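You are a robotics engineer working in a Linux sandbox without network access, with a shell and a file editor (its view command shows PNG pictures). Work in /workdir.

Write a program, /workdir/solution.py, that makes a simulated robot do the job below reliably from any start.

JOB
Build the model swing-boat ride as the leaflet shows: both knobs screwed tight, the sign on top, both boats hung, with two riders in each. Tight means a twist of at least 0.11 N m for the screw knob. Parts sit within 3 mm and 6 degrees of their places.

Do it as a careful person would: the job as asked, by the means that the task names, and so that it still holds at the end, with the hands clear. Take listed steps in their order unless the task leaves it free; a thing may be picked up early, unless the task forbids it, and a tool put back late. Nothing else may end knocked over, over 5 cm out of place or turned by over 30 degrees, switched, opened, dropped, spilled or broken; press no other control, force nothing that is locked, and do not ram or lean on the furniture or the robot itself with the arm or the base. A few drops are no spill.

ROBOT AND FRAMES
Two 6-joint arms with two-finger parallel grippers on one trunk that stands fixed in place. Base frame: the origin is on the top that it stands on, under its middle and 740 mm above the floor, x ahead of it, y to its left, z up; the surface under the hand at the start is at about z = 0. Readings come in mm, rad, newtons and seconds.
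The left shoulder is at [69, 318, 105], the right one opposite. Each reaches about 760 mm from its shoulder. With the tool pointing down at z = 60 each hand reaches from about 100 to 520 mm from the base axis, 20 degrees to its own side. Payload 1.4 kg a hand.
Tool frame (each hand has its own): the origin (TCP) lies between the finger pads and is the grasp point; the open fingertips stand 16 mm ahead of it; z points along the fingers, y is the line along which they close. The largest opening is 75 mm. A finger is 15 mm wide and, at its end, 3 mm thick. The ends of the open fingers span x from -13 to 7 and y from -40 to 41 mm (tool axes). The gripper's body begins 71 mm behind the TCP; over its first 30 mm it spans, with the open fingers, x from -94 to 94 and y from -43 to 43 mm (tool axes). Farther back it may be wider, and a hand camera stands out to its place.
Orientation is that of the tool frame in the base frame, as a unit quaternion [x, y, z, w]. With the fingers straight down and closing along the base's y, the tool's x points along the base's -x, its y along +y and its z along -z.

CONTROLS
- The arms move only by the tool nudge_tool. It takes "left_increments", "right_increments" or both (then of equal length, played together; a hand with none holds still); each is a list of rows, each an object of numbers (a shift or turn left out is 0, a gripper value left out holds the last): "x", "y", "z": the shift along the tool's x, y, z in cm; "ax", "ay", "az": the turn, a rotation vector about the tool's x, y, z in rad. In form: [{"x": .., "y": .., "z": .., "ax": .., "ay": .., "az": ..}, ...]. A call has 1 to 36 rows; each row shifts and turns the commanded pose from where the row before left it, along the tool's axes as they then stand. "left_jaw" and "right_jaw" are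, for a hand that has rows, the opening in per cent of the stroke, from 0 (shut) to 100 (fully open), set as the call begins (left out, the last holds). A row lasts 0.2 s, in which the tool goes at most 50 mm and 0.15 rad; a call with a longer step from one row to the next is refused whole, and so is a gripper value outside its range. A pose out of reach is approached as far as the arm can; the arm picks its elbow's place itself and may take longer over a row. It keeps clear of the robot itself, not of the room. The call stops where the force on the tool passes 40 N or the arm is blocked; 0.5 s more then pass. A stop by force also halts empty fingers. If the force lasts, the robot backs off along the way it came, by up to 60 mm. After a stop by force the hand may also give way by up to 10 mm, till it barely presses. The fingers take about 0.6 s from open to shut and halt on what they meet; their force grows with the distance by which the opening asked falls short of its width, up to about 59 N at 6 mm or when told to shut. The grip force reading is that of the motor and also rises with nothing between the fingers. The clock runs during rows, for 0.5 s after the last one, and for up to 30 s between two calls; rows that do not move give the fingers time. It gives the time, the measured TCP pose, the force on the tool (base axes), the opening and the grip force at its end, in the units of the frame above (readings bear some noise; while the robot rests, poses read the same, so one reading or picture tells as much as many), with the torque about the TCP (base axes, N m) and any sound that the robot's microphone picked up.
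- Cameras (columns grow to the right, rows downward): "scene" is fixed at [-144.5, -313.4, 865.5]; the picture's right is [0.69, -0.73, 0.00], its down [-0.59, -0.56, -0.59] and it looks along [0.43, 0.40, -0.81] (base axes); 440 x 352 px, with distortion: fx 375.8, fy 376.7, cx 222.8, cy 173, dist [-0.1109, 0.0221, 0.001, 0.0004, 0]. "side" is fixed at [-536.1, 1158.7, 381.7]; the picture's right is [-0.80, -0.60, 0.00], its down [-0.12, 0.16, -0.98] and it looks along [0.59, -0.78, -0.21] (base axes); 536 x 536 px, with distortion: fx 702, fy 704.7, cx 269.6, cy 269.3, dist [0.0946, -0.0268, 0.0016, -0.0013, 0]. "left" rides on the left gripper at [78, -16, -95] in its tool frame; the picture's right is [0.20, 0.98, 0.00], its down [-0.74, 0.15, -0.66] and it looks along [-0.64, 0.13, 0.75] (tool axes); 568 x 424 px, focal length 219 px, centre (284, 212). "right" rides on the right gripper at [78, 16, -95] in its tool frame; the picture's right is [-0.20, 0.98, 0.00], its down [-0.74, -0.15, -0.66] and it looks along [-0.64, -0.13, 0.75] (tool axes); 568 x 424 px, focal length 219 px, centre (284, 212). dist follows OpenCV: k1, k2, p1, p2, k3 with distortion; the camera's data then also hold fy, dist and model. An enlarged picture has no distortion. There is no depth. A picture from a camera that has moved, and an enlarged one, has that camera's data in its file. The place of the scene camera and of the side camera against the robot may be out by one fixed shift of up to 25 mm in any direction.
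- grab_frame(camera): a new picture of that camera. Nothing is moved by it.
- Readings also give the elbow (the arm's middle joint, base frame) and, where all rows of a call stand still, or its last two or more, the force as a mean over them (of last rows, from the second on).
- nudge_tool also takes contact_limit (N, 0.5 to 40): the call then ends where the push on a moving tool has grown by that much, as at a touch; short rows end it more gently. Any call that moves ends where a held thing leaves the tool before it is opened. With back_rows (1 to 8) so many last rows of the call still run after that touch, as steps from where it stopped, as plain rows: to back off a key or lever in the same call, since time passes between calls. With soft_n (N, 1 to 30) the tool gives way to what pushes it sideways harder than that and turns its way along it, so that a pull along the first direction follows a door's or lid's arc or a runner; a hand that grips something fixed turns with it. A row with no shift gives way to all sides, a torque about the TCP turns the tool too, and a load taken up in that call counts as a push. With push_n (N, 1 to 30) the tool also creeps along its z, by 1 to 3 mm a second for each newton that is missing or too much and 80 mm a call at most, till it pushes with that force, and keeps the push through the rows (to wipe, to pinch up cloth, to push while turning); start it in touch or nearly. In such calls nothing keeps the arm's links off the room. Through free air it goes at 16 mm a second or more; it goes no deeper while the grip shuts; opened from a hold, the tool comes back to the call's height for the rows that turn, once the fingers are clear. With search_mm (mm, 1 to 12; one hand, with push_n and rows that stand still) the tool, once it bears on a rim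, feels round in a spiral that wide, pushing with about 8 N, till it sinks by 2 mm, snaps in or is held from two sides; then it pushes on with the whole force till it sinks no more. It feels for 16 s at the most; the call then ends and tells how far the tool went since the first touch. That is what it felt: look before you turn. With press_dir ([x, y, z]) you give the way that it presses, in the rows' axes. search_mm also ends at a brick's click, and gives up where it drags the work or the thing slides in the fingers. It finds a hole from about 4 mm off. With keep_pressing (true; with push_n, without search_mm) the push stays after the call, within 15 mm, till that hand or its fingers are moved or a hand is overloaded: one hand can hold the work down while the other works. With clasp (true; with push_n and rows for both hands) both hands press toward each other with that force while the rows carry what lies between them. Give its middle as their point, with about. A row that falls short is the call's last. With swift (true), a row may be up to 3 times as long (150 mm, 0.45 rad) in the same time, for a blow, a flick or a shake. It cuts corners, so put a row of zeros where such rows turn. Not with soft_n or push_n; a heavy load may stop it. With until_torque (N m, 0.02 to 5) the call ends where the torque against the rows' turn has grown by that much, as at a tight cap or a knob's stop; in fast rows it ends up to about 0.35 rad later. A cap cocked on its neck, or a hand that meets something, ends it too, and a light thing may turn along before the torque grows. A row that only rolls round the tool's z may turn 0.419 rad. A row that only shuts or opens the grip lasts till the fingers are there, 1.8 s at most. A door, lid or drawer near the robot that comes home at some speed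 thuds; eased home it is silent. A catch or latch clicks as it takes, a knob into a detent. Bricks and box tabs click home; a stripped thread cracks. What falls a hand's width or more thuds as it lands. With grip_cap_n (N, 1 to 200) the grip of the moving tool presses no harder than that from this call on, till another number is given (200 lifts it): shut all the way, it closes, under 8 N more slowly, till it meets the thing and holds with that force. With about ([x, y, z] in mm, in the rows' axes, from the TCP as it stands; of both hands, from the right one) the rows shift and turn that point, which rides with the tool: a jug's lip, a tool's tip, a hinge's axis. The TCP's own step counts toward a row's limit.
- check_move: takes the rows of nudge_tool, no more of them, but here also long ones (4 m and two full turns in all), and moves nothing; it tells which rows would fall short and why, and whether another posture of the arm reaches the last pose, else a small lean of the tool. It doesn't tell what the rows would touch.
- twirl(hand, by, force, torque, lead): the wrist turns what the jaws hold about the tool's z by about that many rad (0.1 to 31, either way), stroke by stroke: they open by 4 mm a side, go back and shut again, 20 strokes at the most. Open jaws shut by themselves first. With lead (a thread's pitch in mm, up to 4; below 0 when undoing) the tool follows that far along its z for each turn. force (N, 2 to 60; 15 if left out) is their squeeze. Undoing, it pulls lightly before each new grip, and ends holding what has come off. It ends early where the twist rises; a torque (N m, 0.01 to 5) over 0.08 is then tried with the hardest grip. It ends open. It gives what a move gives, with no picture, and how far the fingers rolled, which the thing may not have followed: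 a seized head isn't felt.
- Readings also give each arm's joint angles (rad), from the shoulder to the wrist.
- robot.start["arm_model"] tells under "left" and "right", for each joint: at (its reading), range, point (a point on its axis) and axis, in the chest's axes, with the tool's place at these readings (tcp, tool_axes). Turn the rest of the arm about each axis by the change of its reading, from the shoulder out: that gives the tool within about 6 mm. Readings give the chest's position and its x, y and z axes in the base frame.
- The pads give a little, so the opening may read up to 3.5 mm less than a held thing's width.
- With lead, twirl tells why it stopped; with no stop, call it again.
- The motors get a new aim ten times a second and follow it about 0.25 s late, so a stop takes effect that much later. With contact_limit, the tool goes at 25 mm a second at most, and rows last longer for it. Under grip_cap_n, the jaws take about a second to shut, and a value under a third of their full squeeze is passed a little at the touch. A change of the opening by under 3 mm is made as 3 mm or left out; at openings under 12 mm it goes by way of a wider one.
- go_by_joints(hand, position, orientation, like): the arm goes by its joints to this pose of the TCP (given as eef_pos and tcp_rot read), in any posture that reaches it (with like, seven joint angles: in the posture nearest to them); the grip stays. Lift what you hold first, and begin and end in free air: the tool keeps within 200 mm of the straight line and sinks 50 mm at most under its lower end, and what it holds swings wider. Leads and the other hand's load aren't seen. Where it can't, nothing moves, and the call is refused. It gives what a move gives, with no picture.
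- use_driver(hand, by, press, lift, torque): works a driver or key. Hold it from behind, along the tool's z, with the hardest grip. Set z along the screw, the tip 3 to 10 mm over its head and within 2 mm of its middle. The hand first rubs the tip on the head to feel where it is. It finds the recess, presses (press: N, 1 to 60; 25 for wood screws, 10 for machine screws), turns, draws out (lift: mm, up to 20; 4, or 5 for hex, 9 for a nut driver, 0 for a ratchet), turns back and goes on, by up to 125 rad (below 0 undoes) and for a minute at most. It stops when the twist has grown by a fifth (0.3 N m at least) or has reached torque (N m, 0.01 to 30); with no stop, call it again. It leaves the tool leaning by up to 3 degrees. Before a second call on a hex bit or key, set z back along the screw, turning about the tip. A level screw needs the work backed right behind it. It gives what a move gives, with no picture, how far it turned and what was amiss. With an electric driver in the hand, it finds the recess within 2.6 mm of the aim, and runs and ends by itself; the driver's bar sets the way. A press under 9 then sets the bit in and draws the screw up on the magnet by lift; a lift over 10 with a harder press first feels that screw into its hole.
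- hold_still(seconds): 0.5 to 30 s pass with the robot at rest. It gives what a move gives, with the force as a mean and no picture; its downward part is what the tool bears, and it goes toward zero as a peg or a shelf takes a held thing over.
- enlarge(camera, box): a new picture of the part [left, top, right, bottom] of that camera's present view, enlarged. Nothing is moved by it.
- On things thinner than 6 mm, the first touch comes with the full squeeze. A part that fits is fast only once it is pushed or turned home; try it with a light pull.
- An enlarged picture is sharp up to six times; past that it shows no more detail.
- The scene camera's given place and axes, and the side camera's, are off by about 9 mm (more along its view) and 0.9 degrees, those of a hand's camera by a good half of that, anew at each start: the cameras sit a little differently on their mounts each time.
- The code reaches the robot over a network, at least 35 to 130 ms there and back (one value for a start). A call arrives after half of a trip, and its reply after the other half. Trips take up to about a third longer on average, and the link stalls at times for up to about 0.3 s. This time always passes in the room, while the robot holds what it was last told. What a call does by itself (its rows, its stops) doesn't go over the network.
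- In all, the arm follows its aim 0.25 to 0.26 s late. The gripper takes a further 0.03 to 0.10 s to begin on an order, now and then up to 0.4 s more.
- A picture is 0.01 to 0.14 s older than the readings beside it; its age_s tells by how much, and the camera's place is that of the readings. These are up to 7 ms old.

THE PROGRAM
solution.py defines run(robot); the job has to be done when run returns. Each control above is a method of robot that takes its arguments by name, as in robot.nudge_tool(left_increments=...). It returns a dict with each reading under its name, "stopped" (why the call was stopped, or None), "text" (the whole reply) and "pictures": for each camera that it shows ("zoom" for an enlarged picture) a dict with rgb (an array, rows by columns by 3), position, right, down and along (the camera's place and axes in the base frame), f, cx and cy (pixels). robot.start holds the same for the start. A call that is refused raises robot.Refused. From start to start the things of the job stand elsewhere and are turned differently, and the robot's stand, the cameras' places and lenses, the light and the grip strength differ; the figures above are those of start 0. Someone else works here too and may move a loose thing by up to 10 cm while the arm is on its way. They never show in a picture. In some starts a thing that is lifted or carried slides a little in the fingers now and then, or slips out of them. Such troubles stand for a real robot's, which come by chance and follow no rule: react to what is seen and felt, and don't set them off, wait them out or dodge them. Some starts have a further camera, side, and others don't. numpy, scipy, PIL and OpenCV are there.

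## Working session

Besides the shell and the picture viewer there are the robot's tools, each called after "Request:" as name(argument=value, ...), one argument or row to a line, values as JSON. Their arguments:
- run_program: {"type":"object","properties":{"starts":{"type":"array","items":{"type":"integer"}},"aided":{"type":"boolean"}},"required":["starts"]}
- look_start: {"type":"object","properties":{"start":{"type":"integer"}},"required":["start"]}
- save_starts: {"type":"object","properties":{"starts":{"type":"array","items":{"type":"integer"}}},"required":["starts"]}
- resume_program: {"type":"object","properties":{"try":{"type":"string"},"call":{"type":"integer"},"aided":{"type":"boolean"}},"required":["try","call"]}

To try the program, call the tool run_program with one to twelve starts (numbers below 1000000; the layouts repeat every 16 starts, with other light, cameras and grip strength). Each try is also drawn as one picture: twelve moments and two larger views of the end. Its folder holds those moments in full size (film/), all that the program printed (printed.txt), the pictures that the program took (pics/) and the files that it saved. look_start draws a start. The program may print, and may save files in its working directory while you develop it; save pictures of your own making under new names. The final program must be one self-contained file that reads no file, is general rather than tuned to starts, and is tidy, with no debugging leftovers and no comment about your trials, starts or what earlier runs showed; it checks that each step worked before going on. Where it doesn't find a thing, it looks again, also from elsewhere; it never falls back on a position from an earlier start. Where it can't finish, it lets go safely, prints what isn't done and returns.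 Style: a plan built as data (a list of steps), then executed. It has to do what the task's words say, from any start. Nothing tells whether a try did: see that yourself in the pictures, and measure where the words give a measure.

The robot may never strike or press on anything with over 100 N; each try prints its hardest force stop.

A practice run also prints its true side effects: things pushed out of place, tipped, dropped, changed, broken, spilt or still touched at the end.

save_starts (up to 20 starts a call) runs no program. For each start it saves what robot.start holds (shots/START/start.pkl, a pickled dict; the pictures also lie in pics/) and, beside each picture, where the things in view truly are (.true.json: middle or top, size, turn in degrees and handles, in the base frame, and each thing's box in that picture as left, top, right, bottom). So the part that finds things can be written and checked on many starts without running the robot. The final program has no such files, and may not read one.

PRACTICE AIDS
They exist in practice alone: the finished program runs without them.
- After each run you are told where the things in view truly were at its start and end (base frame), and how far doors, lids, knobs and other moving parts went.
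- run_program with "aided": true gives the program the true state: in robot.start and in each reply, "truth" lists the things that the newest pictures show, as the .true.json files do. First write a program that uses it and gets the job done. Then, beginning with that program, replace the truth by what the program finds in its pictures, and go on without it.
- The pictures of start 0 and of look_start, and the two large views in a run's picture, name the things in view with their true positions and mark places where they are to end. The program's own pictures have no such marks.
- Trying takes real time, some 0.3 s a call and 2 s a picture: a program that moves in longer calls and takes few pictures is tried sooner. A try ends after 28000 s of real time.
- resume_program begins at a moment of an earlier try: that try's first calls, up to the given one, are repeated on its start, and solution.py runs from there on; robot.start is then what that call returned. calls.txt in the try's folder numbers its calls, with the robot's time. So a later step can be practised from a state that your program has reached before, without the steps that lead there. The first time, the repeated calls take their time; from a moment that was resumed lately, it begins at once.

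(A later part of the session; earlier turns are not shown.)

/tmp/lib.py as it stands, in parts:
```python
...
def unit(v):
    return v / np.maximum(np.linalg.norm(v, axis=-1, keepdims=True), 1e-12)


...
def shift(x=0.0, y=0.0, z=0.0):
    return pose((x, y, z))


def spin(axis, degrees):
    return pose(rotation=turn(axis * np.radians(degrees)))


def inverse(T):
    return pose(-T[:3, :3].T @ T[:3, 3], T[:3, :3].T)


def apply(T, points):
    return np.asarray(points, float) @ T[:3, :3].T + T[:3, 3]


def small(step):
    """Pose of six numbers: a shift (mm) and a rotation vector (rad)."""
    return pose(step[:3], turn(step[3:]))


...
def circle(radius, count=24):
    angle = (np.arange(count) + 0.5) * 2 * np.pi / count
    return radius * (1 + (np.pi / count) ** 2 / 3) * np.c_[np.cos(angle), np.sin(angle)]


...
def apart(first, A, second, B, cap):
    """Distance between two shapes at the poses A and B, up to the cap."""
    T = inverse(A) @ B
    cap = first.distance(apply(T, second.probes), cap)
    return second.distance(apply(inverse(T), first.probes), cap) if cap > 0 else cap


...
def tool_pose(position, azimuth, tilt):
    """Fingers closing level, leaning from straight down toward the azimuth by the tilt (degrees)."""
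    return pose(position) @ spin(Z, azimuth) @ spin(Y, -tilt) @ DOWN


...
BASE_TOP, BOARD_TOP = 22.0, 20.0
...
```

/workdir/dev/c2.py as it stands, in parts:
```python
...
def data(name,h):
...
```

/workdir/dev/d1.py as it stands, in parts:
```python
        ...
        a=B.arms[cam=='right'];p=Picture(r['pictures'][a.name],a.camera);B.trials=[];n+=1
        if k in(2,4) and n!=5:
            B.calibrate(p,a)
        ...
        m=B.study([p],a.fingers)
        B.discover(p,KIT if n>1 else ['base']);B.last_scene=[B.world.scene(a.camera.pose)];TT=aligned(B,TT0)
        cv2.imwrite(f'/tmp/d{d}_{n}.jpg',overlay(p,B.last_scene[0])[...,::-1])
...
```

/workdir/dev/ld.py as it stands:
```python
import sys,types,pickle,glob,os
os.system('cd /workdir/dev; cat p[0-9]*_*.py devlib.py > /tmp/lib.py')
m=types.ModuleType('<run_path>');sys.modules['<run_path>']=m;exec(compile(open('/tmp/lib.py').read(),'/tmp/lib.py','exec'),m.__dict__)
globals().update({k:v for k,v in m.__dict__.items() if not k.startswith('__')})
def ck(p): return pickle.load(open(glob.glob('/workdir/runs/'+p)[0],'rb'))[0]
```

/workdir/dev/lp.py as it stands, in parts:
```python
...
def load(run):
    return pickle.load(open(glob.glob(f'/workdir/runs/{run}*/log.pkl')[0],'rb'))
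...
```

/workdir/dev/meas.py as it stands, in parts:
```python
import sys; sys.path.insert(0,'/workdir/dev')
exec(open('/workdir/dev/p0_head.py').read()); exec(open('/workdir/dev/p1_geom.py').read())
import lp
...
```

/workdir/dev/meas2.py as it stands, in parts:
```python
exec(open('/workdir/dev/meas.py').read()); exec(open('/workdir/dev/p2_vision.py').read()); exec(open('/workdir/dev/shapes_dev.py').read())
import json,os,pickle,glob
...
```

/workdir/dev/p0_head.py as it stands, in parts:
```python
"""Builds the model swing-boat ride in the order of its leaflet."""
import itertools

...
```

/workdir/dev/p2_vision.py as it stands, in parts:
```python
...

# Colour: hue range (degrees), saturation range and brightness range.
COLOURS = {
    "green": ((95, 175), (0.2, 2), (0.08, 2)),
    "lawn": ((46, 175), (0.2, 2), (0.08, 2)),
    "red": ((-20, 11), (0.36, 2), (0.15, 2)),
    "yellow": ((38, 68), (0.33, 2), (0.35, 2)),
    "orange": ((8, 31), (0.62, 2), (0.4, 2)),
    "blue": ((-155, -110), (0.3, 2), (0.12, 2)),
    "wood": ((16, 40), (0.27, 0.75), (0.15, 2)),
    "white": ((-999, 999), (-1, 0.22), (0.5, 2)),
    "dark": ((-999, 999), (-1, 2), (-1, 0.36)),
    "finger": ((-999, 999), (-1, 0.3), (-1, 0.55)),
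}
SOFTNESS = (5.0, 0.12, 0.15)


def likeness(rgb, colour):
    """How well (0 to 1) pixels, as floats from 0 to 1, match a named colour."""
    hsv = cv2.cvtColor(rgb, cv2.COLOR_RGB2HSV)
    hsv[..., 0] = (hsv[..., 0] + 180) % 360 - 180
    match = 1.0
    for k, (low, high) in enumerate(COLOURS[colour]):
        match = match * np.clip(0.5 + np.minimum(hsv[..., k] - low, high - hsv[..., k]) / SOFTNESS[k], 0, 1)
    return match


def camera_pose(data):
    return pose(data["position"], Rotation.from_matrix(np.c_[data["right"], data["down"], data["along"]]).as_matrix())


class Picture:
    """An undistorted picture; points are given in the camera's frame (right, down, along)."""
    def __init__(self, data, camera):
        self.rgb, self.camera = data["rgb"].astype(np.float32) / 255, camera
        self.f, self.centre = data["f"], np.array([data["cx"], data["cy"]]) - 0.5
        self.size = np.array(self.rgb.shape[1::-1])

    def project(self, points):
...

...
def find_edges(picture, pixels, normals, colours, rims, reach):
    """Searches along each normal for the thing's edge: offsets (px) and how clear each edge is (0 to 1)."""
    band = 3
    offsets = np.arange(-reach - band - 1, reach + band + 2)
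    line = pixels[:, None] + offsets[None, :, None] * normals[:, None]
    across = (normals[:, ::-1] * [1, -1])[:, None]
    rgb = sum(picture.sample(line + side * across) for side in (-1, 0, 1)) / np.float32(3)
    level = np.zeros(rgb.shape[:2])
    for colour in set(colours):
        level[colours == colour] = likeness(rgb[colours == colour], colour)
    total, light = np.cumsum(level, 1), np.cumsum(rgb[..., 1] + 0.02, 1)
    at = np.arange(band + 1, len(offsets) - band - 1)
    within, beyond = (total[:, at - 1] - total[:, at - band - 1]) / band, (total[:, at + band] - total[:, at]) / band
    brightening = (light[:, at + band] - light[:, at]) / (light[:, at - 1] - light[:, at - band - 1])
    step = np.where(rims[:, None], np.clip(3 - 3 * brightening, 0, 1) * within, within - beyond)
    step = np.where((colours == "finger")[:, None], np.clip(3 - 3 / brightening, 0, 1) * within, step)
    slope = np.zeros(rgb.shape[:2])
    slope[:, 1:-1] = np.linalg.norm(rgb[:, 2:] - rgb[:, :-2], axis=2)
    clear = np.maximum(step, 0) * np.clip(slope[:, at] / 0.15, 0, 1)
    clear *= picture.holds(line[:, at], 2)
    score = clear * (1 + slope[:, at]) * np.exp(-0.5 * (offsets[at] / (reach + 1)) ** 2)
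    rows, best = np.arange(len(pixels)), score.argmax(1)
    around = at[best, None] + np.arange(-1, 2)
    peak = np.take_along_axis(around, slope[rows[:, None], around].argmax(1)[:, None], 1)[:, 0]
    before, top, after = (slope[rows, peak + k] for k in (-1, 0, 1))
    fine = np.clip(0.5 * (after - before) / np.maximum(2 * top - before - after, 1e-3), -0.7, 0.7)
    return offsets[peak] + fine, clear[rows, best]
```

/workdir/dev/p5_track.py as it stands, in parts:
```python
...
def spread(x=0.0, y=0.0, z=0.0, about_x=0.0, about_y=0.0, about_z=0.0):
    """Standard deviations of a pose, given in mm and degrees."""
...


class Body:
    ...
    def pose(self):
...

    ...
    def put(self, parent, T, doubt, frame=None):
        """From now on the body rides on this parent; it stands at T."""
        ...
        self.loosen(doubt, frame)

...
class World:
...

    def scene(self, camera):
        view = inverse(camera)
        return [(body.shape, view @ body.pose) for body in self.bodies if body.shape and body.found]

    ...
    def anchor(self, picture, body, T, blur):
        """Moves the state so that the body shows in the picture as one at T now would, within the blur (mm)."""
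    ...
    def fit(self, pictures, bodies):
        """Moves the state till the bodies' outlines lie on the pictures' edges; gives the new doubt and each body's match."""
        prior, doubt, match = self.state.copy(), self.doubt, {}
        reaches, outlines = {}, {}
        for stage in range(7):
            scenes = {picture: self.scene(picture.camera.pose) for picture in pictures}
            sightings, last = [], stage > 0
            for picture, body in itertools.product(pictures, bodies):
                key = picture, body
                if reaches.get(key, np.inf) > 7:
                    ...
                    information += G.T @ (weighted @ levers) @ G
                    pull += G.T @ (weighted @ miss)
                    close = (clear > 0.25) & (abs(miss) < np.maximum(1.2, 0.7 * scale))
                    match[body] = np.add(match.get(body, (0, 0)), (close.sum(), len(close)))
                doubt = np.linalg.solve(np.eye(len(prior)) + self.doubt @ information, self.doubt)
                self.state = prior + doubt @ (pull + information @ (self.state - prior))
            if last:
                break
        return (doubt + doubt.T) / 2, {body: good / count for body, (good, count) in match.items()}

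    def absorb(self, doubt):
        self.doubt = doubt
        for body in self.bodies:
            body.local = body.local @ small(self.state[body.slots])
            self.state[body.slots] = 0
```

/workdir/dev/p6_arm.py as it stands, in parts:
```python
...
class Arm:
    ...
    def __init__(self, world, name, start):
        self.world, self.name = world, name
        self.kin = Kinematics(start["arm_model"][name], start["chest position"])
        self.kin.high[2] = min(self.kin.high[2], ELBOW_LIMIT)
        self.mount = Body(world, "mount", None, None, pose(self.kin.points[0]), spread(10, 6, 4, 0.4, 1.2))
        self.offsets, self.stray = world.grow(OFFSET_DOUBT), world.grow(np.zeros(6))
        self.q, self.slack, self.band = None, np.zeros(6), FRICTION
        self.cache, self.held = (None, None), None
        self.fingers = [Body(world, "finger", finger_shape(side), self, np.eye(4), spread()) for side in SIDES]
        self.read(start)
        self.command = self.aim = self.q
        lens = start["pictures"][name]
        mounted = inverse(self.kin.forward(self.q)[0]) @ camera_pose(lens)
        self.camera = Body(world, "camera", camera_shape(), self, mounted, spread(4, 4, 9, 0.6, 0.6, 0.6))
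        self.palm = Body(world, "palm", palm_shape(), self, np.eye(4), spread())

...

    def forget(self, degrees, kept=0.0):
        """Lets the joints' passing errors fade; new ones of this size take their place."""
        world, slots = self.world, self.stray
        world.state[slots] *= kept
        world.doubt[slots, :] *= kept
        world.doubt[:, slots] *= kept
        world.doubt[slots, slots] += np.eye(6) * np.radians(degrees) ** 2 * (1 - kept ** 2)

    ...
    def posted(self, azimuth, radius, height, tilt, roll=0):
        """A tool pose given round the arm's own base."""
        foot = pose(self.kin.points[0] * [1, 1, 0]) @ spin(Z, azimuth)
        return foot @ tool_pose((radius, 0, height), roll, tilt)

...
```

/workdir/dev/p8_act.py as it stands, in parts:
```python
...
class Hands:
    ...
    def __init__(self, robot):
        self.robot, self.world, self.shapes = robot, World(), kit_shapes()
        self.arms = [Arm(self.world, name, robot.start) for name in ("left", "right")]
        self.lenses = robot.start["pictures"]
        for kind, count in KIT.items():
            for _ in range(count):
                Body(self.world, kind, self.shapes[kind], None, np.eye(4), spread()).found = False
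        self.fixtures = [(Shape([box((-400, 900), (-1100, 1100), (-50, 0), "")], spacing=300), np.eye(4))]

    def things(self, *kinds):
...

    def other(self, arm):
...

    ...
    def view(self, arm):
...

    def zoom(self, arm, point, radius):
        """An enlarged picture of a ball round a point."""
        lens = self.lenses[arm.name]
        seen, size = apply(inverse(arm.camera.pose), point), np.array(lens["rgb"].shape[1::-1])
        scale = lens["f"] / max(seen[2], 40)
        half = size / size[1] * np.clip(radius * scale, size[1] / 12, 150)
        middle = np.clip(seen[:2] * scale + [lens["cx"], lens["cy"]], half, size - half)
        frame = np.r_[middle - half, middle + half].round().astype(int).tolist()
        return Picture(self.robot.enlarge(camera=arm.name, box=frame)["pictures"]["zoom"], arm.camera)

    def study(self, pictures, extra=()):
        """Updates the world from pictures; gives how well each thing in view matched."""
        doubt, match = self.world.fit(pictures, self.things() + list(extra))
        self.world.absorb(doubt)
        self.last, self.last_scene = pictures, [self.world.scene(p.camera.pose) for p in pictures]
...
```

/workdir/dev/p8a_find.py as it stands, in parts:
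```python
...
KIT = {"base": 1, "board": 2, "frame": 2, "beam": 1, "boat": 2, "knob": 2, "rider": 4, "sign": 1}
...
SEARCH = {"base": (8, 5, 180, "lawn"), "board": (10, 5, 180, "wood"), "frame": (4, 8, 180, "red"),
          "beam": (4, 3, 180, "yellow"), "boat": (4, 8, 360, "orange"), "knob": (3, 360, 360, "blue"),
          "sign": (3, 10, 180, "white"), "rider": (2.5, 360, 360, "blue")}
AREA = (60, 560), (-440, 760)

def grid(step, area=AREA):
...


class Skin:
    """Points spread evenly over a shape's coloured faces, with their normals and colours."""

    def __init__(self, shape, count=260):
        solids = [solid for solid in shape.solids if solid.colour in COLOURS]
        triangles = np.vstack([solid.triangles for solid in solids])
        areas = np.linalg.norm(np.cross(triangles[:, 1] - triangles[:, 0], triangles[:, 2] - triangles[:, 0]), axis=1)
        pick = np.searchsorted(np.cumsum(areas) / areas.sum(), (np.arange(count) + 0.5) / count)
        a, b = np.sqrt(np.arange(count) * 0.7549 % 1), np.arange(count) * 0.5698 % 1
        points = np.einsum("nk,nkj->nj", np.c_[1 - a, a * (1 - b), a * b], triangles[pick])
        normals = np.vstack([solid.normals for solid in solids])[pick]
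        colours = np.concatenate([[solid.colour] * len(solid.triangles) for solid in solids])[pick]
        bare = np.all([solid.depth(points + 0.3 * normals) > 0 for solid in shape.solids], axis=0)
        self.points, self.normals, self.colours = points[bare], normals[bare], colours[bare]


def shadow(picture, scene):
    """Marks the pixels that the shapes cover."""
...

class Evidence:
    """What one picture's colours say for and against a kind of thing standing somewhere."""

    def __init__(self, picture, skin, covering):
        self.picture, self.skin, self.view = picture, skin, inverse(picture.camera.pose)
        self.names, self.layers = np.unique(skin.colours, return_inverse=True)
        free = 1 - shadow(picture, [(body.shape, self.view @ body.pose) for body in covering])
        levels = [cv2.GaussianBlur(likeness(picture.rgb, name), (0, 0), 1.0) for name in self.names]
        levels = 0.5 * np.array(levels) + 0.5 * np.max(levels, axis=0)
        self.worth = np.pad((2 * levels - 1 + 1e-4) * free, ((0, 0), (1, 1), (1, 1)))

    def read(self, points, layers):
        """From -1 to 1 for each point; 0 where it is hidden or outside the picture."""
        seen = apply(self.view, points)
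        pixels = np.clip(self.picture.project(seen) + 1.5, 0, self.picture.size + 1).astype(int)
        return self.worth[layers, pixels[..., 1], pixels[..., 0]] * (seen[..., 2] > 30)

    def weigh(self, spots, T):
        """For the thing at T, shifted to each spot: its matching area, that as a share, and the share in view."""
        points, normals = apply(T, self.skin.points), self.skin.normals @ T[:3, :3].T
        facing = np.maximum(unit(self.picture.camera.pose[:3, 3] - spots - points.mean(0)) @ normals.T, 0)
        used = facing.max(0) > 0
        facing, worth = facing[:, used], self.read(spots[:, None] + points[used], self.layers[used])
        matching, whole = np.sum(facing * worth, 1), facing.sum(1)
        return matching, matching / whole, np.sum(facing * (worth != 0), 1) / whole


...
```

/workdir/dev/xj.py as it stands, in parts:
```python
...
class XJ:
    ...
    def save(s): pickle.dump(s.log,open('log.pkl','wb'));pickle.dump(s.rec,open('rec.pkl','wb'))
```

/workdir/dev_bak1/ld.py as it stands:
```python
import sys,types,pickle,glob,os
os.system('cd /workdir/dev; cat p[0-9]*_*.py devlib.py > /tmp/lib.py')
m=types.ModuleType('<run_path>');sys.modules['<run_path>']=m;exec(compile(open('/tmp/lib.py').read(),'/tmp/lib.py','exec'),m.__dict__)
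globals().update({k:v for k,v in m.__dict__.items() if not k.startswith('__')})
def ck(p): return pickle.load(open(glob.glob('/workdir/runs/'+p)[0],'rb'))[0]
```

View /tmp/m.png

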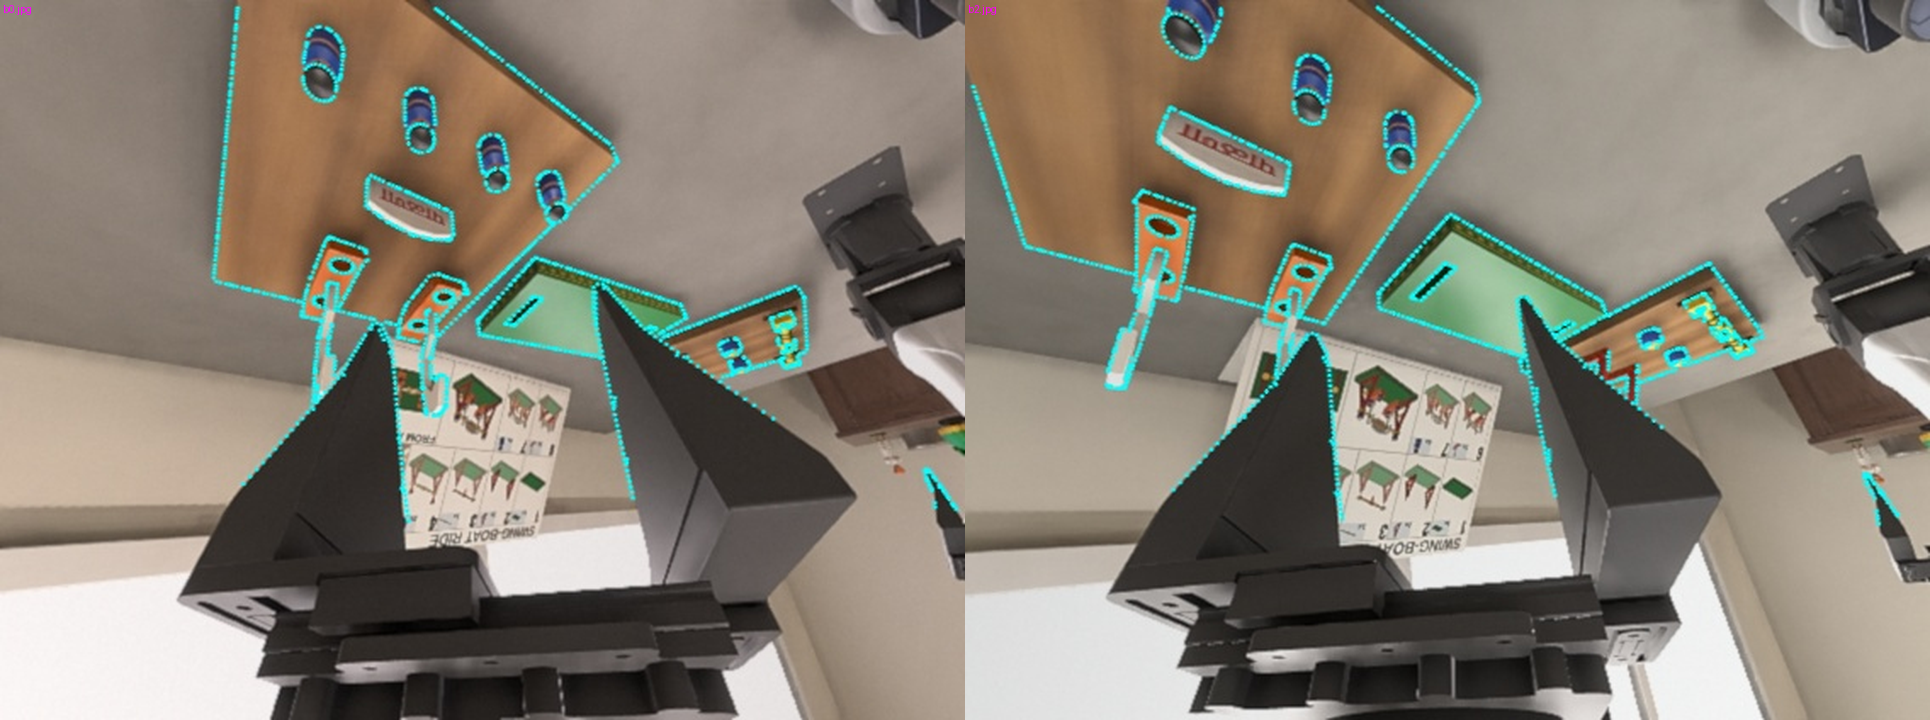

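```bash
cd /workdir/dev; grep -n "def look" -A22 ../dev_bak1/p8_act.py; python3 - <<'E'
import pickle
log=pickle.load(open('/workdir/runs/038_start0/log.pkl','rb'))
seen=set()
for n,kw,r in log:
    if n not in seen: seen.add(n);print(n,list(r),list(r.get('pictures',{})));print(r['text'][:900] if n=='nudge_tool' else '')
E
tail -5 /workdir/runs/038_start0/calls.txt | cut -c1-200
```

```text
100:    def look(self, arm, spots=(), extra=(), overhead=False):
101-        """Looks with the hand's camera, closely at each spot (a point and a radius), and also with the fixed one if asked."""
102-        pictures = [self.view(arm.name)] + [self.zoom(arm.name, *spot) for spot in spots]
103-        if overhead:
104-            self.cameras["scene"].loosen(SHIMMER)
105-            pictures += [self.zoom("scene", *spot) for spot in spots]
106-        return self.study(pictures, extra)
start ['stopped', 'text', 'time', 'left_eef_pos', 'left_tcp_rot', 'left_contact_force', 'left_torque', 'left_gripper_width', 'left_finger_force', 'left_joint angles', 'left_elbow', 'right_eef_pos', 'right_tcp_rot', 'right_contact_force', 'right_torque', 'right_gripper_width', 'right_finger_force', 'right_joint angles', 'right_elbow', 'chest position', 'chest axes', 'truth', 'pictures', 'arm_model'] ['scene', 'right', 'left', 'side']

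nudge_tool ['stopped', 'text', 'time', 'left_eef_pos', 'left_tcp_rot', 'left_contact_force', 'left_torque', 'left_gripper_width', 'left_finger_force', 'left_joint angles', 'left_elbow', 'right_eef_pos', 'right_tcp_rot', 'right_contact_force', 'right_torque', 'right_gripper_width', 'right_finger_force', 'right_joint angles', 'right_elbow', "left joints allow a turn about the tool's z of", 'chest position', 'chest axes', 'truth', 'pictures'] []
time: 3.5
left_eef_pos: [192.0, 627.9, 225.3]
left_tcp_rot: [-0.004, 0.966, 0.24, 0.101]
left_contact_force: [2.5, 7.3, 5.4]
left_torque: [-0.19, 0.05, -0.17]
left_gripper_width: 75.0
left_finger_force: 0.0
left_joint angles: [-1.049, -0.042, 0.0, 1.56, 1.101, 1.637, -1.058]
left_elbow: [64.1, 308.0, 369.2]
right_eef_pos: [399.0, -294.3, 120.6]
right_tcp_rot: [0.0, 1.0, 0.005, -0.01]
right_contact_force: [-0.1, -0.4, 0.4]
right_torque: [-0.01, 0.0, 0.01]
right_gripper_width: 75.0
right_finger_force: 0.0
right_joint angles: [0.01, 0.454, 0.0, 1.286, 1.419, 1.56, 0.01]
right_elbow: [195.9, -299.1, 342.1]
left joints allow a turn about the tool's z of: [0.873, -3.316]
chest position: [0.0, 0.1, 105.1]
chest axes: [[1.0, 0.0, 0.0], [0.0, 1.0, 0.0], [0.0, 0.0, 1.0]]
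grab_frame ['stopped', 'text', 'taken', 'truth', 'pictures'] ['left']

25 41.1 s nudge_tool
26 43.0 s nudge_tool
27 43.1 s grab_frame
28 45.1 s nudge_tool
29 46.2 s nudge_tool
```

```bash
cd /workdir/dev; export OMP_NUM_THREADS=1; python3 - <<'E'
s=open('p2_vision.py').read()
a=s.index('# Colour: hue');b=s.index('def camera_pose')
s=s[:a]+'''# Colour: hue range (degrees), saturation range and brightness range.
COLOURS = {
    "green": ((95, 175), (0.2, 2), (0.08, 2)),
    "lawn": ((46, 175), (0.19, 2), (0.08, 2)),
    "red": ((-20, 11), (0.36, 2), (0.15, 2)),
    "yellow": ((38, 68), (0.33, 2), (0.35, 2)),
    "orange": ((10, 31), (0.61, 2), (0.33, 2)),
    "blue": ((-155, -110), (0.3, 2), (0.12, 2)),
    "wood": ((16, 40), (0.29, 0.66), (0.15, 2)),
    "white": ((-999, 999), (-1, 0.26), (0.47, 2)),
    "dark": ((-999, 999), (-1, 2), (-1, 0.36)),
    "finger": ((-999, 999), (-1, 0.3), (-1, 0.55)),
}
SOFTNESS = (5.0, 0.12, 0.15)
GREY = np.array([1.05, 1.0, 0.945])


def likeness(rgb, colour):
    """How well (0 to 1) pixels, as floats from 0 to 1, match a named colour."""
    hsv = cv2.cvtColor(rgb, cv2.COLOR_RGB2HSV)
    hsv[..., 0] = (hsv[..., 0] + 180) % 360 - 180
    if colour in ("orange", "wood"):
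        hsv[..., 1] *= 1 + 0.035 * np.clip(27 - hsv[..., 0], 0, 9)
    match = 1.0
    for k, (low, high) in enumerate(COLOURS[colour]):
        match = match * np.clip(0.5 + np.minimum(hsv[..., k] - low, high - hsv[..., k]) / SOFTNESS[k], 0, 1)
    return match


'''+s[b:]
s=s.replace('self.rgb, self.camera = data["rgb"].astype(np.float32) / 255, camera','self.rgb, self.camera = (data["rgb"] * camera.gains / 255).astype(np.float32), camera')
open('p2_vision.py','w').write(s)

s=open('p5_track.py').read()
s=s.replace('''    def scene(self, camera):''','''    def save(self):
        return self.state.copy(), self.doubt.copy(), [(body.parent, body.local, body.found) for body in self.bodies]

    def restore(self, saved):
        self.state, self.doubt = saved[0].copy(), saved[1].copy()
        for body, standing in zip(self.bodies, saved[2]):
            body.parent, body.local, body.found = standing

    def scene(self, camera):''')
s=s.replace('''        return (doubt + doubt.T) / 2, {body: good / count for body, (good, count) in match.items()}

    def absorb(self, doubt):
        self.doubt = doubt
        for body in self.bodies:
            body.local = body.local @ small(self.state[body.slots])
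            self.state[body.slots] = 0
''','''        self.doubt = (doubt + doubt.T) / 2
        for body in self.bodies:
            body.local = body.local @ small(self.state[body.slots])
            self.state[body.slots] = 0
        return {body: good / count for body, (good, count) in match.items()}
''').replace("gives the new doubt and each body's match","gives each body's match")
open('p5_track.py','w').write(s)

s=open('p6_arm.py').read()
s=s.replace('''        self.palm = Body''','''        self.camera.gains = np.ones(3)
        self.lens = Picture(lens, self.camera)
        self.palm = Body''')
s=s.replace('''    def forget(''','''    @contextlib.contextmanager
    def supposing(self, q):
        """Within this, the arm counts as standing in another posture."""
        actual, self.q = self.q, q
        try:
            yield
        finally:
            self.q = actual

    def forget(''')
s=s.replace('''        return foot @ tool_pose((radius, 0, height), roll, tilt)''','''        return foot @ tool_pose((radius, 0, height), 0, tilt) @ spin(Z, roll)''')
open('p6_arm.py','w').write(s)
s=open('p0_head.py').read().replace("import itertools","import contextlib\nimport itertools");open('p0_head.py','w').write(s)

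s=open('p8_act.py').read()
s=s.replace('''        self.lenses = robot.start["pictures"]\n''','')
a=s.index('    def zoom(')
s=s[:a]+'''    def zoom(self, arm, point, radius):
        """An enlarged picture of a ball round a point."""
        seen, size = apply(inverse(arm.camera.pose), point), arm.lens.size
        half = size / size[1] * np.clip(radius * arm.lens.f / max(seen[2], 40), size[1] / 12, 150)
        middle = np.clip(arm.lens.project(seen), half, size - half)
        frame = np.r_[middle - half, middle + half].round().astype(int).tolist()
        return Picture(self.robot.enlarge(camera=arm.name, box=frame)["pictures"]["zoom"], arm.camera)

    def study(self, pictures, extra=()):
        """Updates the world from pictures; gives how well each thing in view matched."""
        match = self.world.fit(pictures, self.things() + list(extra))
        self.last, self.last_scene = pictures, [self.world.scene(p.camera.pose) for p in pictures]
        return match
'''
open('p8_act.py','w').write(s)

s=open('p8a_find.py').read()
a=s.index('class Evidence:')
s=s[:a]+'''def floor_points(picture, height):
    """Where each pixel's ray meets a level plane (far away where it doesn't)."""
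    C = picture.camera.pose
    rays = picture.rays(grid(1, [(0, size) for size in picture.size])) @ C[:3, :3].T
    return (C[:3, 3] + rays * (height - C[2, 3]) / np.minimum(rays[:, 2:], -1e-3)).reshape(*picture.size[::-1], 3)


class Evidence:
    """What one picture's colours say for and against a kind of thing standing somewhere."""

    def __init__(self, picture, shape, covering, boards):
        self.picture, self.skin, self.view = picture, Skin(shape), inverse(picture.camera.pose)
        self.names, self.layers = np.unique(self.skin.colours, return_inverse=True)
        cover, wood = (shadow(picture, [(body.shape, self.view @ body.pose) for body in bodies]) for bodies in (covering, boards))
        levels = [cv2.morphologyEx(likeness(picture.rgb, name), cv2.MORPH_CLOSE, np.ones((5, 5))) for name in self.names]
        levels = np.array([cv2.GaussianBlur(level, (0, 0), 1.0) for level in levels])
        telling = np.array([wood | (name != "white") for name in self.names]) * (1 - cover)
        worth = levels + np.max(levels * telling, axis=0) - 1 + 1e-4
        self.worth = np.pad(worth * telling, ((0, 0), (1, 1), (1, 1)))

    def read(self, points, layers):
        """From -1 to 1 for each point; 0 where the picture tells nothing."""
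        seen = apply(self.view, points)
        pixels = np.clip(self.picture.project(seen) + 1.5, 0, self.picture.size + 1).astype(int)
        return self.worth[layers, pixels[..., 1], pixels[..., 0]] * (seen[..., 2] > 30)

    def weigh(self, spots, T):
        """For the thing at T, shifted to each spot: its matching area, that as a share, and the share in view."""
        points, normals = apply(T, self.skin.points), self.skin.normals @ T[:3, :3].T
        facing = np.maximum(unit(self.picture.camera.pose[:3, 3] - spots - points.mean(0)) @ normals.T, 0)
        used = facing.max(0) > 0
        facing, worth = facing[:, used], self.read(spots[:, None] + points[used], self.layers[used])
        matching, whole = np.sum(facing * worth, 1), facing.sum(1)
        return matching, matching / whole, np.sum(facing * (worth != 0), 1) / whole


class Finder(Hands):
    """Finds the kit's things in the hands' pictures."""

    def calibrate(self, picture, arm):
        """Learns a camera's colour cast from the grey table, and from the fingers where it sits on its hand."""
        spots, rgb = floor_points(picture, 0)[..., :2], picture.rgb
        table = np.all((spots > np.array(AREA)[:, 0]) & (spots < np.array(AREA)[:, 1] - [100, 0]), axis=2)
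        table &= (np.ptp(rgb, axis=2) < 0.33 * rgb.max(2)) & (rgb.max(2) > 0.35) & (rgb.max(2) < 0.9)
        if table.sum() > 2000:
            gains = np.clip(GREY / np.median(rgb[table] / rgb[table][:, 1:2], axis=0), 0.8, 1.25)
            arm.camera.gains, picture.rgb = arm.camera.gains * gains, (rgb * gains).astype(np.float32)
        start, fits = self.world.save(), []
        for ahead in (-12, 0, 12, 20):
            self.world.restore(start)
            arm.camera.local = arm.camera.local @ shift(z=ahead)
            fits.append((sum(self.world.fit([picture], arm.fingers).values()), self.world.save()))
        self.world.restore(max(fits, key=lambda fit: fit[0])[1])

    def floor(self, spots):
        """Height of what a thing would stand on at each spot (x, y)."""
        heights = np.zeros(len(spots))
        for board in self.things("board"):
            local = apply(inverse(board.pose), np.c_[spots, heights])
            heights[np.all(abs(local[:, :2]) < board.shape.high[:2], axis=1)] = BOARD_TOP
        return heights

    def evidence(self, picture, body):
        covering = [other for other in self.world.bodies if other.shape and other.found and other is not body
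                    and (other.kind not in FLAT or other.kind == body.kind)]
        return Evidence(picture, body.shape, covering, self.things(*FLAT))

    def guesses(self, picture, body, area):
        """Poses at which a thing would cover patches of its own colours, the best first."""
        shape, (step, turn_step, span, telltale) = body.shape, SEARCH[body.kind]
        evidence, spots = self.evidence(picture, body), grid(step, area)
        spots = np.c_[spots, self.floor(spots) * (body.kind not in FLAT)]
        if body.kind not in FLAT:
            spots = spots[np.linalg.norm(spots - picture.camera.pose[:3, 3], axis=1) < 2.5 * picture.f]
            spots = spots[(spots[:, 2] > 0) | (len(self.things("board")) == KIT["board"])]
        middle = next(solid for solid in shape.solids if solid.colour == telltale).middle
        rest = shift(z=14) if body.kind == "beam" else np.eye(4)
        rest = pose(-apply(rest, middle) * [1, 1, 0]) @ rest
        near = np.c_[circle(4, 4), np.zeros(4)] + apply(rest, middle)
        spots = spots[evidence.read(spots[:, None] + near, list(evidence.names).index(telltale)).max(1) > 0]
        if not len(spots):
            return []
        rests = [spin(Z, yaw) @ rest for yaw in range(-180, span - 180, turn_step)]
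        matching, share, shown = np.transpose([evidence.weigh(spots, T) for T in rests], (1, 0, 2))
        matching[(share < 0.2) | (share < 0.3 * shown) | (shown < 0.55)], found = 0, []
        while matching.max() > 0 and len(found) < KIT[body.kind] + 2:
            way, k = np.unravel_index(matching.argmax(), matching.shape)
            found.append(pose(spots[k]) @ rests[way]);self.score[found[-1].tobytes()]=share[way,k],shown[way,k]
            matching[:, np.linalg.norm(spots - spots[k], axis=1) < 0.7 * shape.radius] = 0
        return found

    def adopt(self, picture, body, guess, least, anew=True):
        """Tries a thing at a guessed pose; it stays there if its outline then matches the picture's edges this well."""
        world, start, fits = self.world, self.world.save(), []
        if any(apart(other.shape, other.pose, body.shape, guess, 5) < -4 for other in self.things()
               if other is not body and (other.kind == "board") == (body.kind == "board")):
            return False
        for T in (guess, guess @ spin(Z, 180)):
            if body.kind == "boat" or (inverse(body.pose if body.found else spin(Z, -90)) @ T)[0, 0] >= 0 or not fits and T is not guess:
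                world.restore(start)
                if anew:
                    body.put(None, T, spread(60, 60, 3 if body.kind == "beam" else 0.05, 0.02, 0.02, 15), pose(T[:3, 3]))
                body.found = True
                world.anchor(picture, body, T, SEARCH[body.kind][0] * 0.6)
                fits.append((world.fit([picture], [body]).get(body, 0), world.save()))
                self.trials.append((body.kind,body.pose,fits[-1][0],*self.score[guess.tobytes()]))
                world.restore(start)
        match, fitted = max(fits, key=lambda fit: fit[0])
        world.restore(fitted if match > least else start)
        return match > least

    def discover(self, picture, kinds, area=AREA):
        """Looks through a picture for the things of these kinds that are not yet found."""
        for kind in kinds:
            missing = [body for body in self.world.bodies if body.kind == kind and not body.found]
            for T in self.guesses(picture, missing[0], area) if missing else ():
                if missing and self.adopt(picture, missing[0], T, 0.72 if kind in FLAT else 0.55):
                    missing.pop(0)

    def confirm(self, picture, body, match):
        """Where a thing matched poorly, seeks it round its place; it counts as lost if its colours are gone from there."""
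        if match > 0.55:
            return
        _, (share,), (shown,) = self.evidence(picture, body).weigh(np.zeros((1, 3)), body.pose)
        if shown < 0.5:
            return
        area = np.clip(body.pose[:2, 3:] + [-125, 125], *np.array(AREA).T[..., None])
        least = max(0.72 if body.kind in FLAT else 0.55, match + 0.15)
        if not any(self.adopt(picture, body, T, least) for T in self.guesses(picture, body, area)[:2]):
            body.found = share > 0
'''
s=s.replace('''AREA = (60, 560), (-440, 760)''','''FLAT = "base", "board"
AREA = (60, 560), (-440, 760)''').replace('"boat": (4, 8, 360,','"boat": (4, 8, 360,')
open('p8a_find.py','w').write(s)

s=open('d1.py').read()
a=s.index("        if k in(2,4)");b=s.index("        B.discover")
s=s[:a]+'''        B.score={}
        if k in(2,4) and n!=5:
            B.calibrate(p,a)
            if k==4 and B.things('base'):
                base=B.things('base')[0];sv=[b for b in B.things() if b is not base]
                any(B.adopt(p,base,T,.7,False) for T in B.guesses(p,base,AREA))
        m=B.study([p],a.fingers)
        for b in B.things():
            if b in m: B.confirm(p,b,m[b])
'''+s[b:]
open('d1.py','w').write(s)
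E
python3 d1.py v 0 2 2>&1 | cut -c1-420
```

```text
  left finger:0.87 finger:0.90 
       base(0,0)0.99/0.80/1.0
  left base:0.99 finger:0.81 finger:0.80 
       board(21,-12)0.14/0.33/0.6
  left base:1.00 finger:0.88 finger:0.78 
       board(33,1)0.74/0.55/0.9 boat(5,0)0.56/0.59/0.7 boat(5,-180)0.58/0.59/0.7 boat(2,0)0.89/0.54/0.6 boat(2,-180)0.83/0.54/0.6 rider(1,0)0.93/0.50/1.0 rider(1,0)0.95/0.50/1.0 rider(1,0)0.93/0.47/1.0 rider(1,0)0.93/0.47/1.0 rider(1,0)0.90/0.45/1.0 rider(2,0)0.90/0.45/1.0 rider(2,0)0.88/0.36/1.0 rider(2,0)0.88/0.36/1.0 sign(2,0)0.98/0.46/1.0
  left finger:0.94 finger:0.47 
       board(35,63)0.07/0.40/0.6
  left base:1.00 board:0.89 boat:0.53 boat:0.66 rider:0.91 rider:0.91 sign:0.91 finger:0.82 finger:0.89 
       boat(1,1)0.55/0.60/0.7 boat(1,-179)0.52/0.60/0.7 board(36,-90)0.49/0.26/0.6
  right base:0.96 board:0.51 boat:0.67 boat:0.62 rider:0.70 rider:0.73 rider:0.74 rider:0.71 sign:0.94 finger:0.83 finger:0.94 
       base(4,1)0.95/0.70/0.8 board(1,0)0.99/0.70/0.8 board(3,0)0.82/0.36/0.6
  right base:0.99 board:0.79 board:0.86 boat:0.64 boat:0.57 rider:0.61 rider:0.64 rider:0.69 rider:0.72 sign:0.89 finger:0.80 finger:0.88 
      
  right board:0.98 boat:0.65 boat:1.00 finger:0.80 finger:0.93 
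      
0 6 10 bas(0,0) boa(2,0) boa(3,0) boa(1,-180) boa(1,0) rid(2,0) rid(2,0) rid(1,0) rid(1,0) sig(1,0)
  left finger:0.70 finger:0.49 
       base(0,0)0.90/0.95/1.0
  left base:0.98 finger:0.57 finger:0.42 
       board(2,1)0.89/0.41/0.6 frame(1,-1)0.84/0.65/1.0 frame(21,12)0.28/0.70/0.9 frame(66,-10)0.05/0.62/1.0 knob(3,0)0.78/0.32/0.7 knob(3,0)0.78/0.32/0.7 knob(4,0)0.84/0.28/0.8 knob(4,0)0.84/0.28/0.8
  left base:0.99 board:0.88 frame:0.80 knob:0.94 knob:1.00 finger:0.57 finger:0.45 
       board(69,2)0.49/0.43/0.6 frame(95,37)0.11/0.37/1.0
  left board:0.84 knob:0.68 finger:0.58 finger:0.18 
       frame(43,12)0.20/0.70/1.0 frame(24,11)0.10/0.52/1.0
  left base:0.90 board:0.92 frame:0.69 knob:0.88 knob:0.92 finger:0.64 finger:0.51 
       board(34,1)0.70/0.27/0.6 frame(3,0)0.71/0.32/1.0
  right base:0.99 board:0.89 frame:0.90 frame:0.90 knob:0.93 knob:0.67 finger:0.87 finger:0.89 
       base(2,1)0.97/0.54/0.9 board(4,1)0.94/0.56/0.9 boat(5,-180)0.70/0.52/0.8 boat(5,0)0.82/0.52/0.8 boat(3,2)0.75/0.48/0.8 boat(3,-178)0.70/0.48/0.8 rider(3,0)0.69/0.36/0.7 rider(5,0)0.69/0.36/0.7
  right base:0.99 board:0.90 board:0.94 frame:0.67 boat:0.83 boat:0.73 knob:0.75 knob:0.64 rider:0.57 finger:0.90 finger:0.85 
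       sign(3,0)1.00/0.82/1.0
  right base:0.97 board:0.98 boat:0.83 boat:0.78 sign:0.94 finger:0.90 finger:0.94 
      
2 7 11 bas(0,0) boa(3,0) boa(2,1) fra(2,0) fra(3,0) boa(2,0) boa(1,1) kno(2,0) kno(3,0) rid(3,0) sig(2,1)
```

```bash
cd /workdir/dev; export OMP_NUM_THREADS=1; python3 - <<'E'
s=open('p2_vision.py').read()
s=s.replace('''    slope = np.zeros(rgb.shape[:2])''','''    step = np.where((colours == "white")[:, None], np.maximum(step, np.clip(5 - 5 * brightening, 0, 1) * within), step)
    slope = np.zeros(rgb.shape[:2])''')
open('p2_vision.py','w').write(s)
s=open('p8a_find.py').read()
a=s.index("        for T in (guess, guess @");b=s.index("        match, fitted = max")
s=s[:a]+'''        natural = body.pose if body.found else spin(Z, -90)
        ways = sorted((guess, guess @ spin(Z, 180)), key=lambda T: -T[:3, 0] @ natural[:3, 0])
        for T in ways if body.kind == "boat" else ways[:1]:
            if anew:
                body.put(None, T, spread(60, 60, 3 if body.kind == "beam" else 0.05, 0.02, 0.02, 15), pose(T[:3, 3]))
            body.found = True
            world.anchor(picture, body, T, SEARCH[body.kind][0] * (1 if body.kind in FLAT else 0.6))
            fits.append((world.fit([picture], [body]).get(body, 0), world.save()))
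            self.trials.append((body.kind,body.pose,fits[-1][0],*self.score[guess.tobytes()]))
            world.restore(start)
'''+s[b:]
s=s.replace("def __init__(self, shape, count=260):\n","def __init__(self, shape):\n        count = 900 if shape.radius > 130 else 260\n")
s=s.replace("worth = levels + np.max(levels * telling, axis=0) - 1 + 1e-4","worth = 0.6 * levels + 1.4 * np.max(levels * telling, axis=0) - 0.8 + 1e-4")
s=s.replace('"""From -1 to 1 for each point; 0 where the picture tells nothing."""','"""Above 0 for each point that has its colour, below 0 if not; 0 where the picture tells nothing."""')
s=s.replace("(share < 0.2) | (share < 0.3 * shown)","(share < 0.35 * shown)").replace('"boat": (4, 8, 360,','"boat": (4, 8, 180,')
open('p8a_find.py','w').write(s)
E
python3 d1.py v 0 2 2>&1 | cut -c1-420 > /tmp/a.txt & python3 d1.py q 1 3 4 5 6 7 8 > /tmp/b.txt; wait; cat /tmp/a.txt /tmp/b.txt
```

```text
  left finger:0.87 finger:0.90 
       base(0,0)1.00/1.00/1.0
  left base:0.97 finger:0.81 finger:0.80 
       board(2,0)0.68/0.40/0.6
  left base:1.00 finger:0.88 finger:0.78 
       board(11,0)0.89/0.73/1.0 boat(11,-1)0.86/0.76/0.7 boat(11,179)0.76/0.76/0.7 boat(8,0)0.89/0.72/0.7 boat(8,180)0.83/0.72/0.7 rider(7,0)0.95/0.69/1.0 rider(7,0)0.89/0.69/1.0 rider(7,0)0.91/0.67/1.0 rider(8,0)0.85/0.61/1.0 sign(2,0)0.98/0.61/1.0
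  left finger:0.94 finger:0.47 
       board(27,89)0.55/0.49/0.7
  left base:1.00 board:0.98 boat:0.89 boat:0.90 rider:0.91 rider:0.89 sign:0.91 finger:0.84 finger:0.89 
       board(6,0)0.58/0.29/0.6
  right base:0.96 board:0.98 boat:0.85 boat:0.68 rider:0.71 rider:0.71 rider:0.72 rider:0.74 sign:0.95 finger:0.84 finger:0.95 
       base(2,0)0.98/0.83/0.8 board(5,-2)0.70/0.42/0.6
  right base:0.98 board:0.88 boat:0.78 boat:0.67 rider:0.57 rider:0.61 rider:0.72 rider:0.69 sign:0.86 finger:0.80 finger:0.87 
       board(3,0)0.84/0.30/0.6
  right board:0.98 boat:0.88 boat:1.00 finger:0.80 finger:0.94 
      
0 11 10 bas(0,0) boa(1,0) boa(3,0) boa(1,0) boa(0,0) rid(2,0) rid(1,0) rid(1,0) rid(1,0) sig(1,0)
  left finger:0.70 finger:0.49 
       base(0,0)0.90/1.13/1.0
  left base:0.97 finger:0.56 finger:0.42 
       board(17,2)0.89/0.52/0.6 frame(14,1)0.85/0.85/1.0 frame(12,4)0.61/0.82/0.9 knob(3,0)0.76/0.53/0.7 knob(3,0)0.84/0.50/0.8
  left base:1.00 board:0.94 frame:0.82 frame:0.65 knob:0.93 knob:1.00 finger:0.57 finger:0.45 
       board(6,0)0.87/0.54/0.9 boat(5,1)0.93/0.77/0.7 boat(4,-180)0.77/0.77/0.7 boat(18,-4)0.23/0.47/0.7 boat(18,176)0.10/0.47/0.7 rider(7,0)0.83/0.50/1.0 rider(6,0)0.86/0.49/1.0 sign(5,1)0.98/0.57/1.0
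  left board:0.93 frame:0.70 knob:0.70 finger:0.64 finger:0.19 
      
  left base:0.89 board:0.99 board:0.91 frame:0.69 frame:0.73 boat:0.89 knob:0.86 knob:0.92 rider:0.90 sign:0.96 finger:0.73 finger:0.50 
      
  right base:0.98 board:0.88 board:0.95 frame:1.00 frame:0.95 boat:0.69 knob:0.85 knob:0.71 rider:0.69 rider:0.70 sign:0.98 finger:0.87 finger:0.88 
       base(1,0)0.98/0.74/0.9 boat(3,1)0.92/0.62/0.8 boat(3,-180)0.82/0.62/0.8 rider(3,0)0.70/0.57/0.7 rider(422,0)0.00/0.51/1.0 rider(417,0)0.00/0.48/1.0 rider(61,0)0.29/0.23/0.6
  right base:0.99 board:0.92 board:0.85 frame:1.00 frame:0.88 boat:0.71 boat:0.91 knob:0.71 knob:0.64 rider:0.60 rider:0.59 rider:0.52 sign:1.00 finger:0.89 finger:0.86 
       rider(4,0)0.59/0.35/1.0
  right base:1.00 board:0.99 boat:0.79 boat:0.84 rider:0.63 sign:0.93 finger:0.90 finger:0.94 
      
2 15 14 bas(0,0) boa(3,1) boa(2,1) fra(2,0) fra(3,1) boa(1,1) boa(2,0) kno(2,0) kno(3,0) rid(3,0) rid(2,0) rid(3,0) rid(3,0) sig(2,1)
1 12 15 bas(0,0) boa(2,0) boa(1,0) fra(1,1) fra(6,3) bea(2,0) boa(3,0) boa(2,0) kno(1,0) kno(3,0) rid(2,0) rid(3,0) rid(2,0) rid(1,0) sig(2,0)
3 11 13 bas(0,0) boa(1,1) boa(4,0) fra(2,1) fra(2,1) bea(2,1) boa(4,1) boa(3,0) kno(1,0) rid(5,0) rid(4,0) rid(3,0) sig(4,1)
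4 10 15 bas(0,0) boa(1,0) boa(1,0) fra(1,0) fra(1,0) bea(1,0) boa(1,0) boa(0,0) kno(0,0) kno(1,0) rid(2,0) rid(1,0) rid(1,0) rid(2,0) sig(1,0)
5 12 15 bas(0,0) boa(2,-1) boa(3,0) fra(2,0) fra(1,-1) bea(1,-1) boa(2,0) boa(3,0) kno(1,0) kno(0,0) rid(4,0) rid(3,0) rid(3,0) rid(3,0) sig(3,0)
6 10 15 bas(0,0) boa(1,1) boa(3,0) fra(3,1) fra(2,1) bea(2,1) boa(4,0) boa(3,0) kno(2,0) kno(0,0) rid(4,0) rid(4,0) rid(3,0) rid(3,0) sig(3,0)
7 7 15 bas(0,0) boa(2,0) boa(1,0) fra(1,0) fra(93,4) bea(2,0) boa(2,0) boa(2,-1) kno(1,0) kno(0,0) rid(2,0) rid(1,0) rid(1,0) rid(1,0) sig(3,-1)
8 10 10 bas(0,0) boa(19,-1) boa(3,-1) boa(2,0) boa(2,-1) rid(2,0) rid(2,0) rid(1,0) rid(1,0) sig(1,-1)
```

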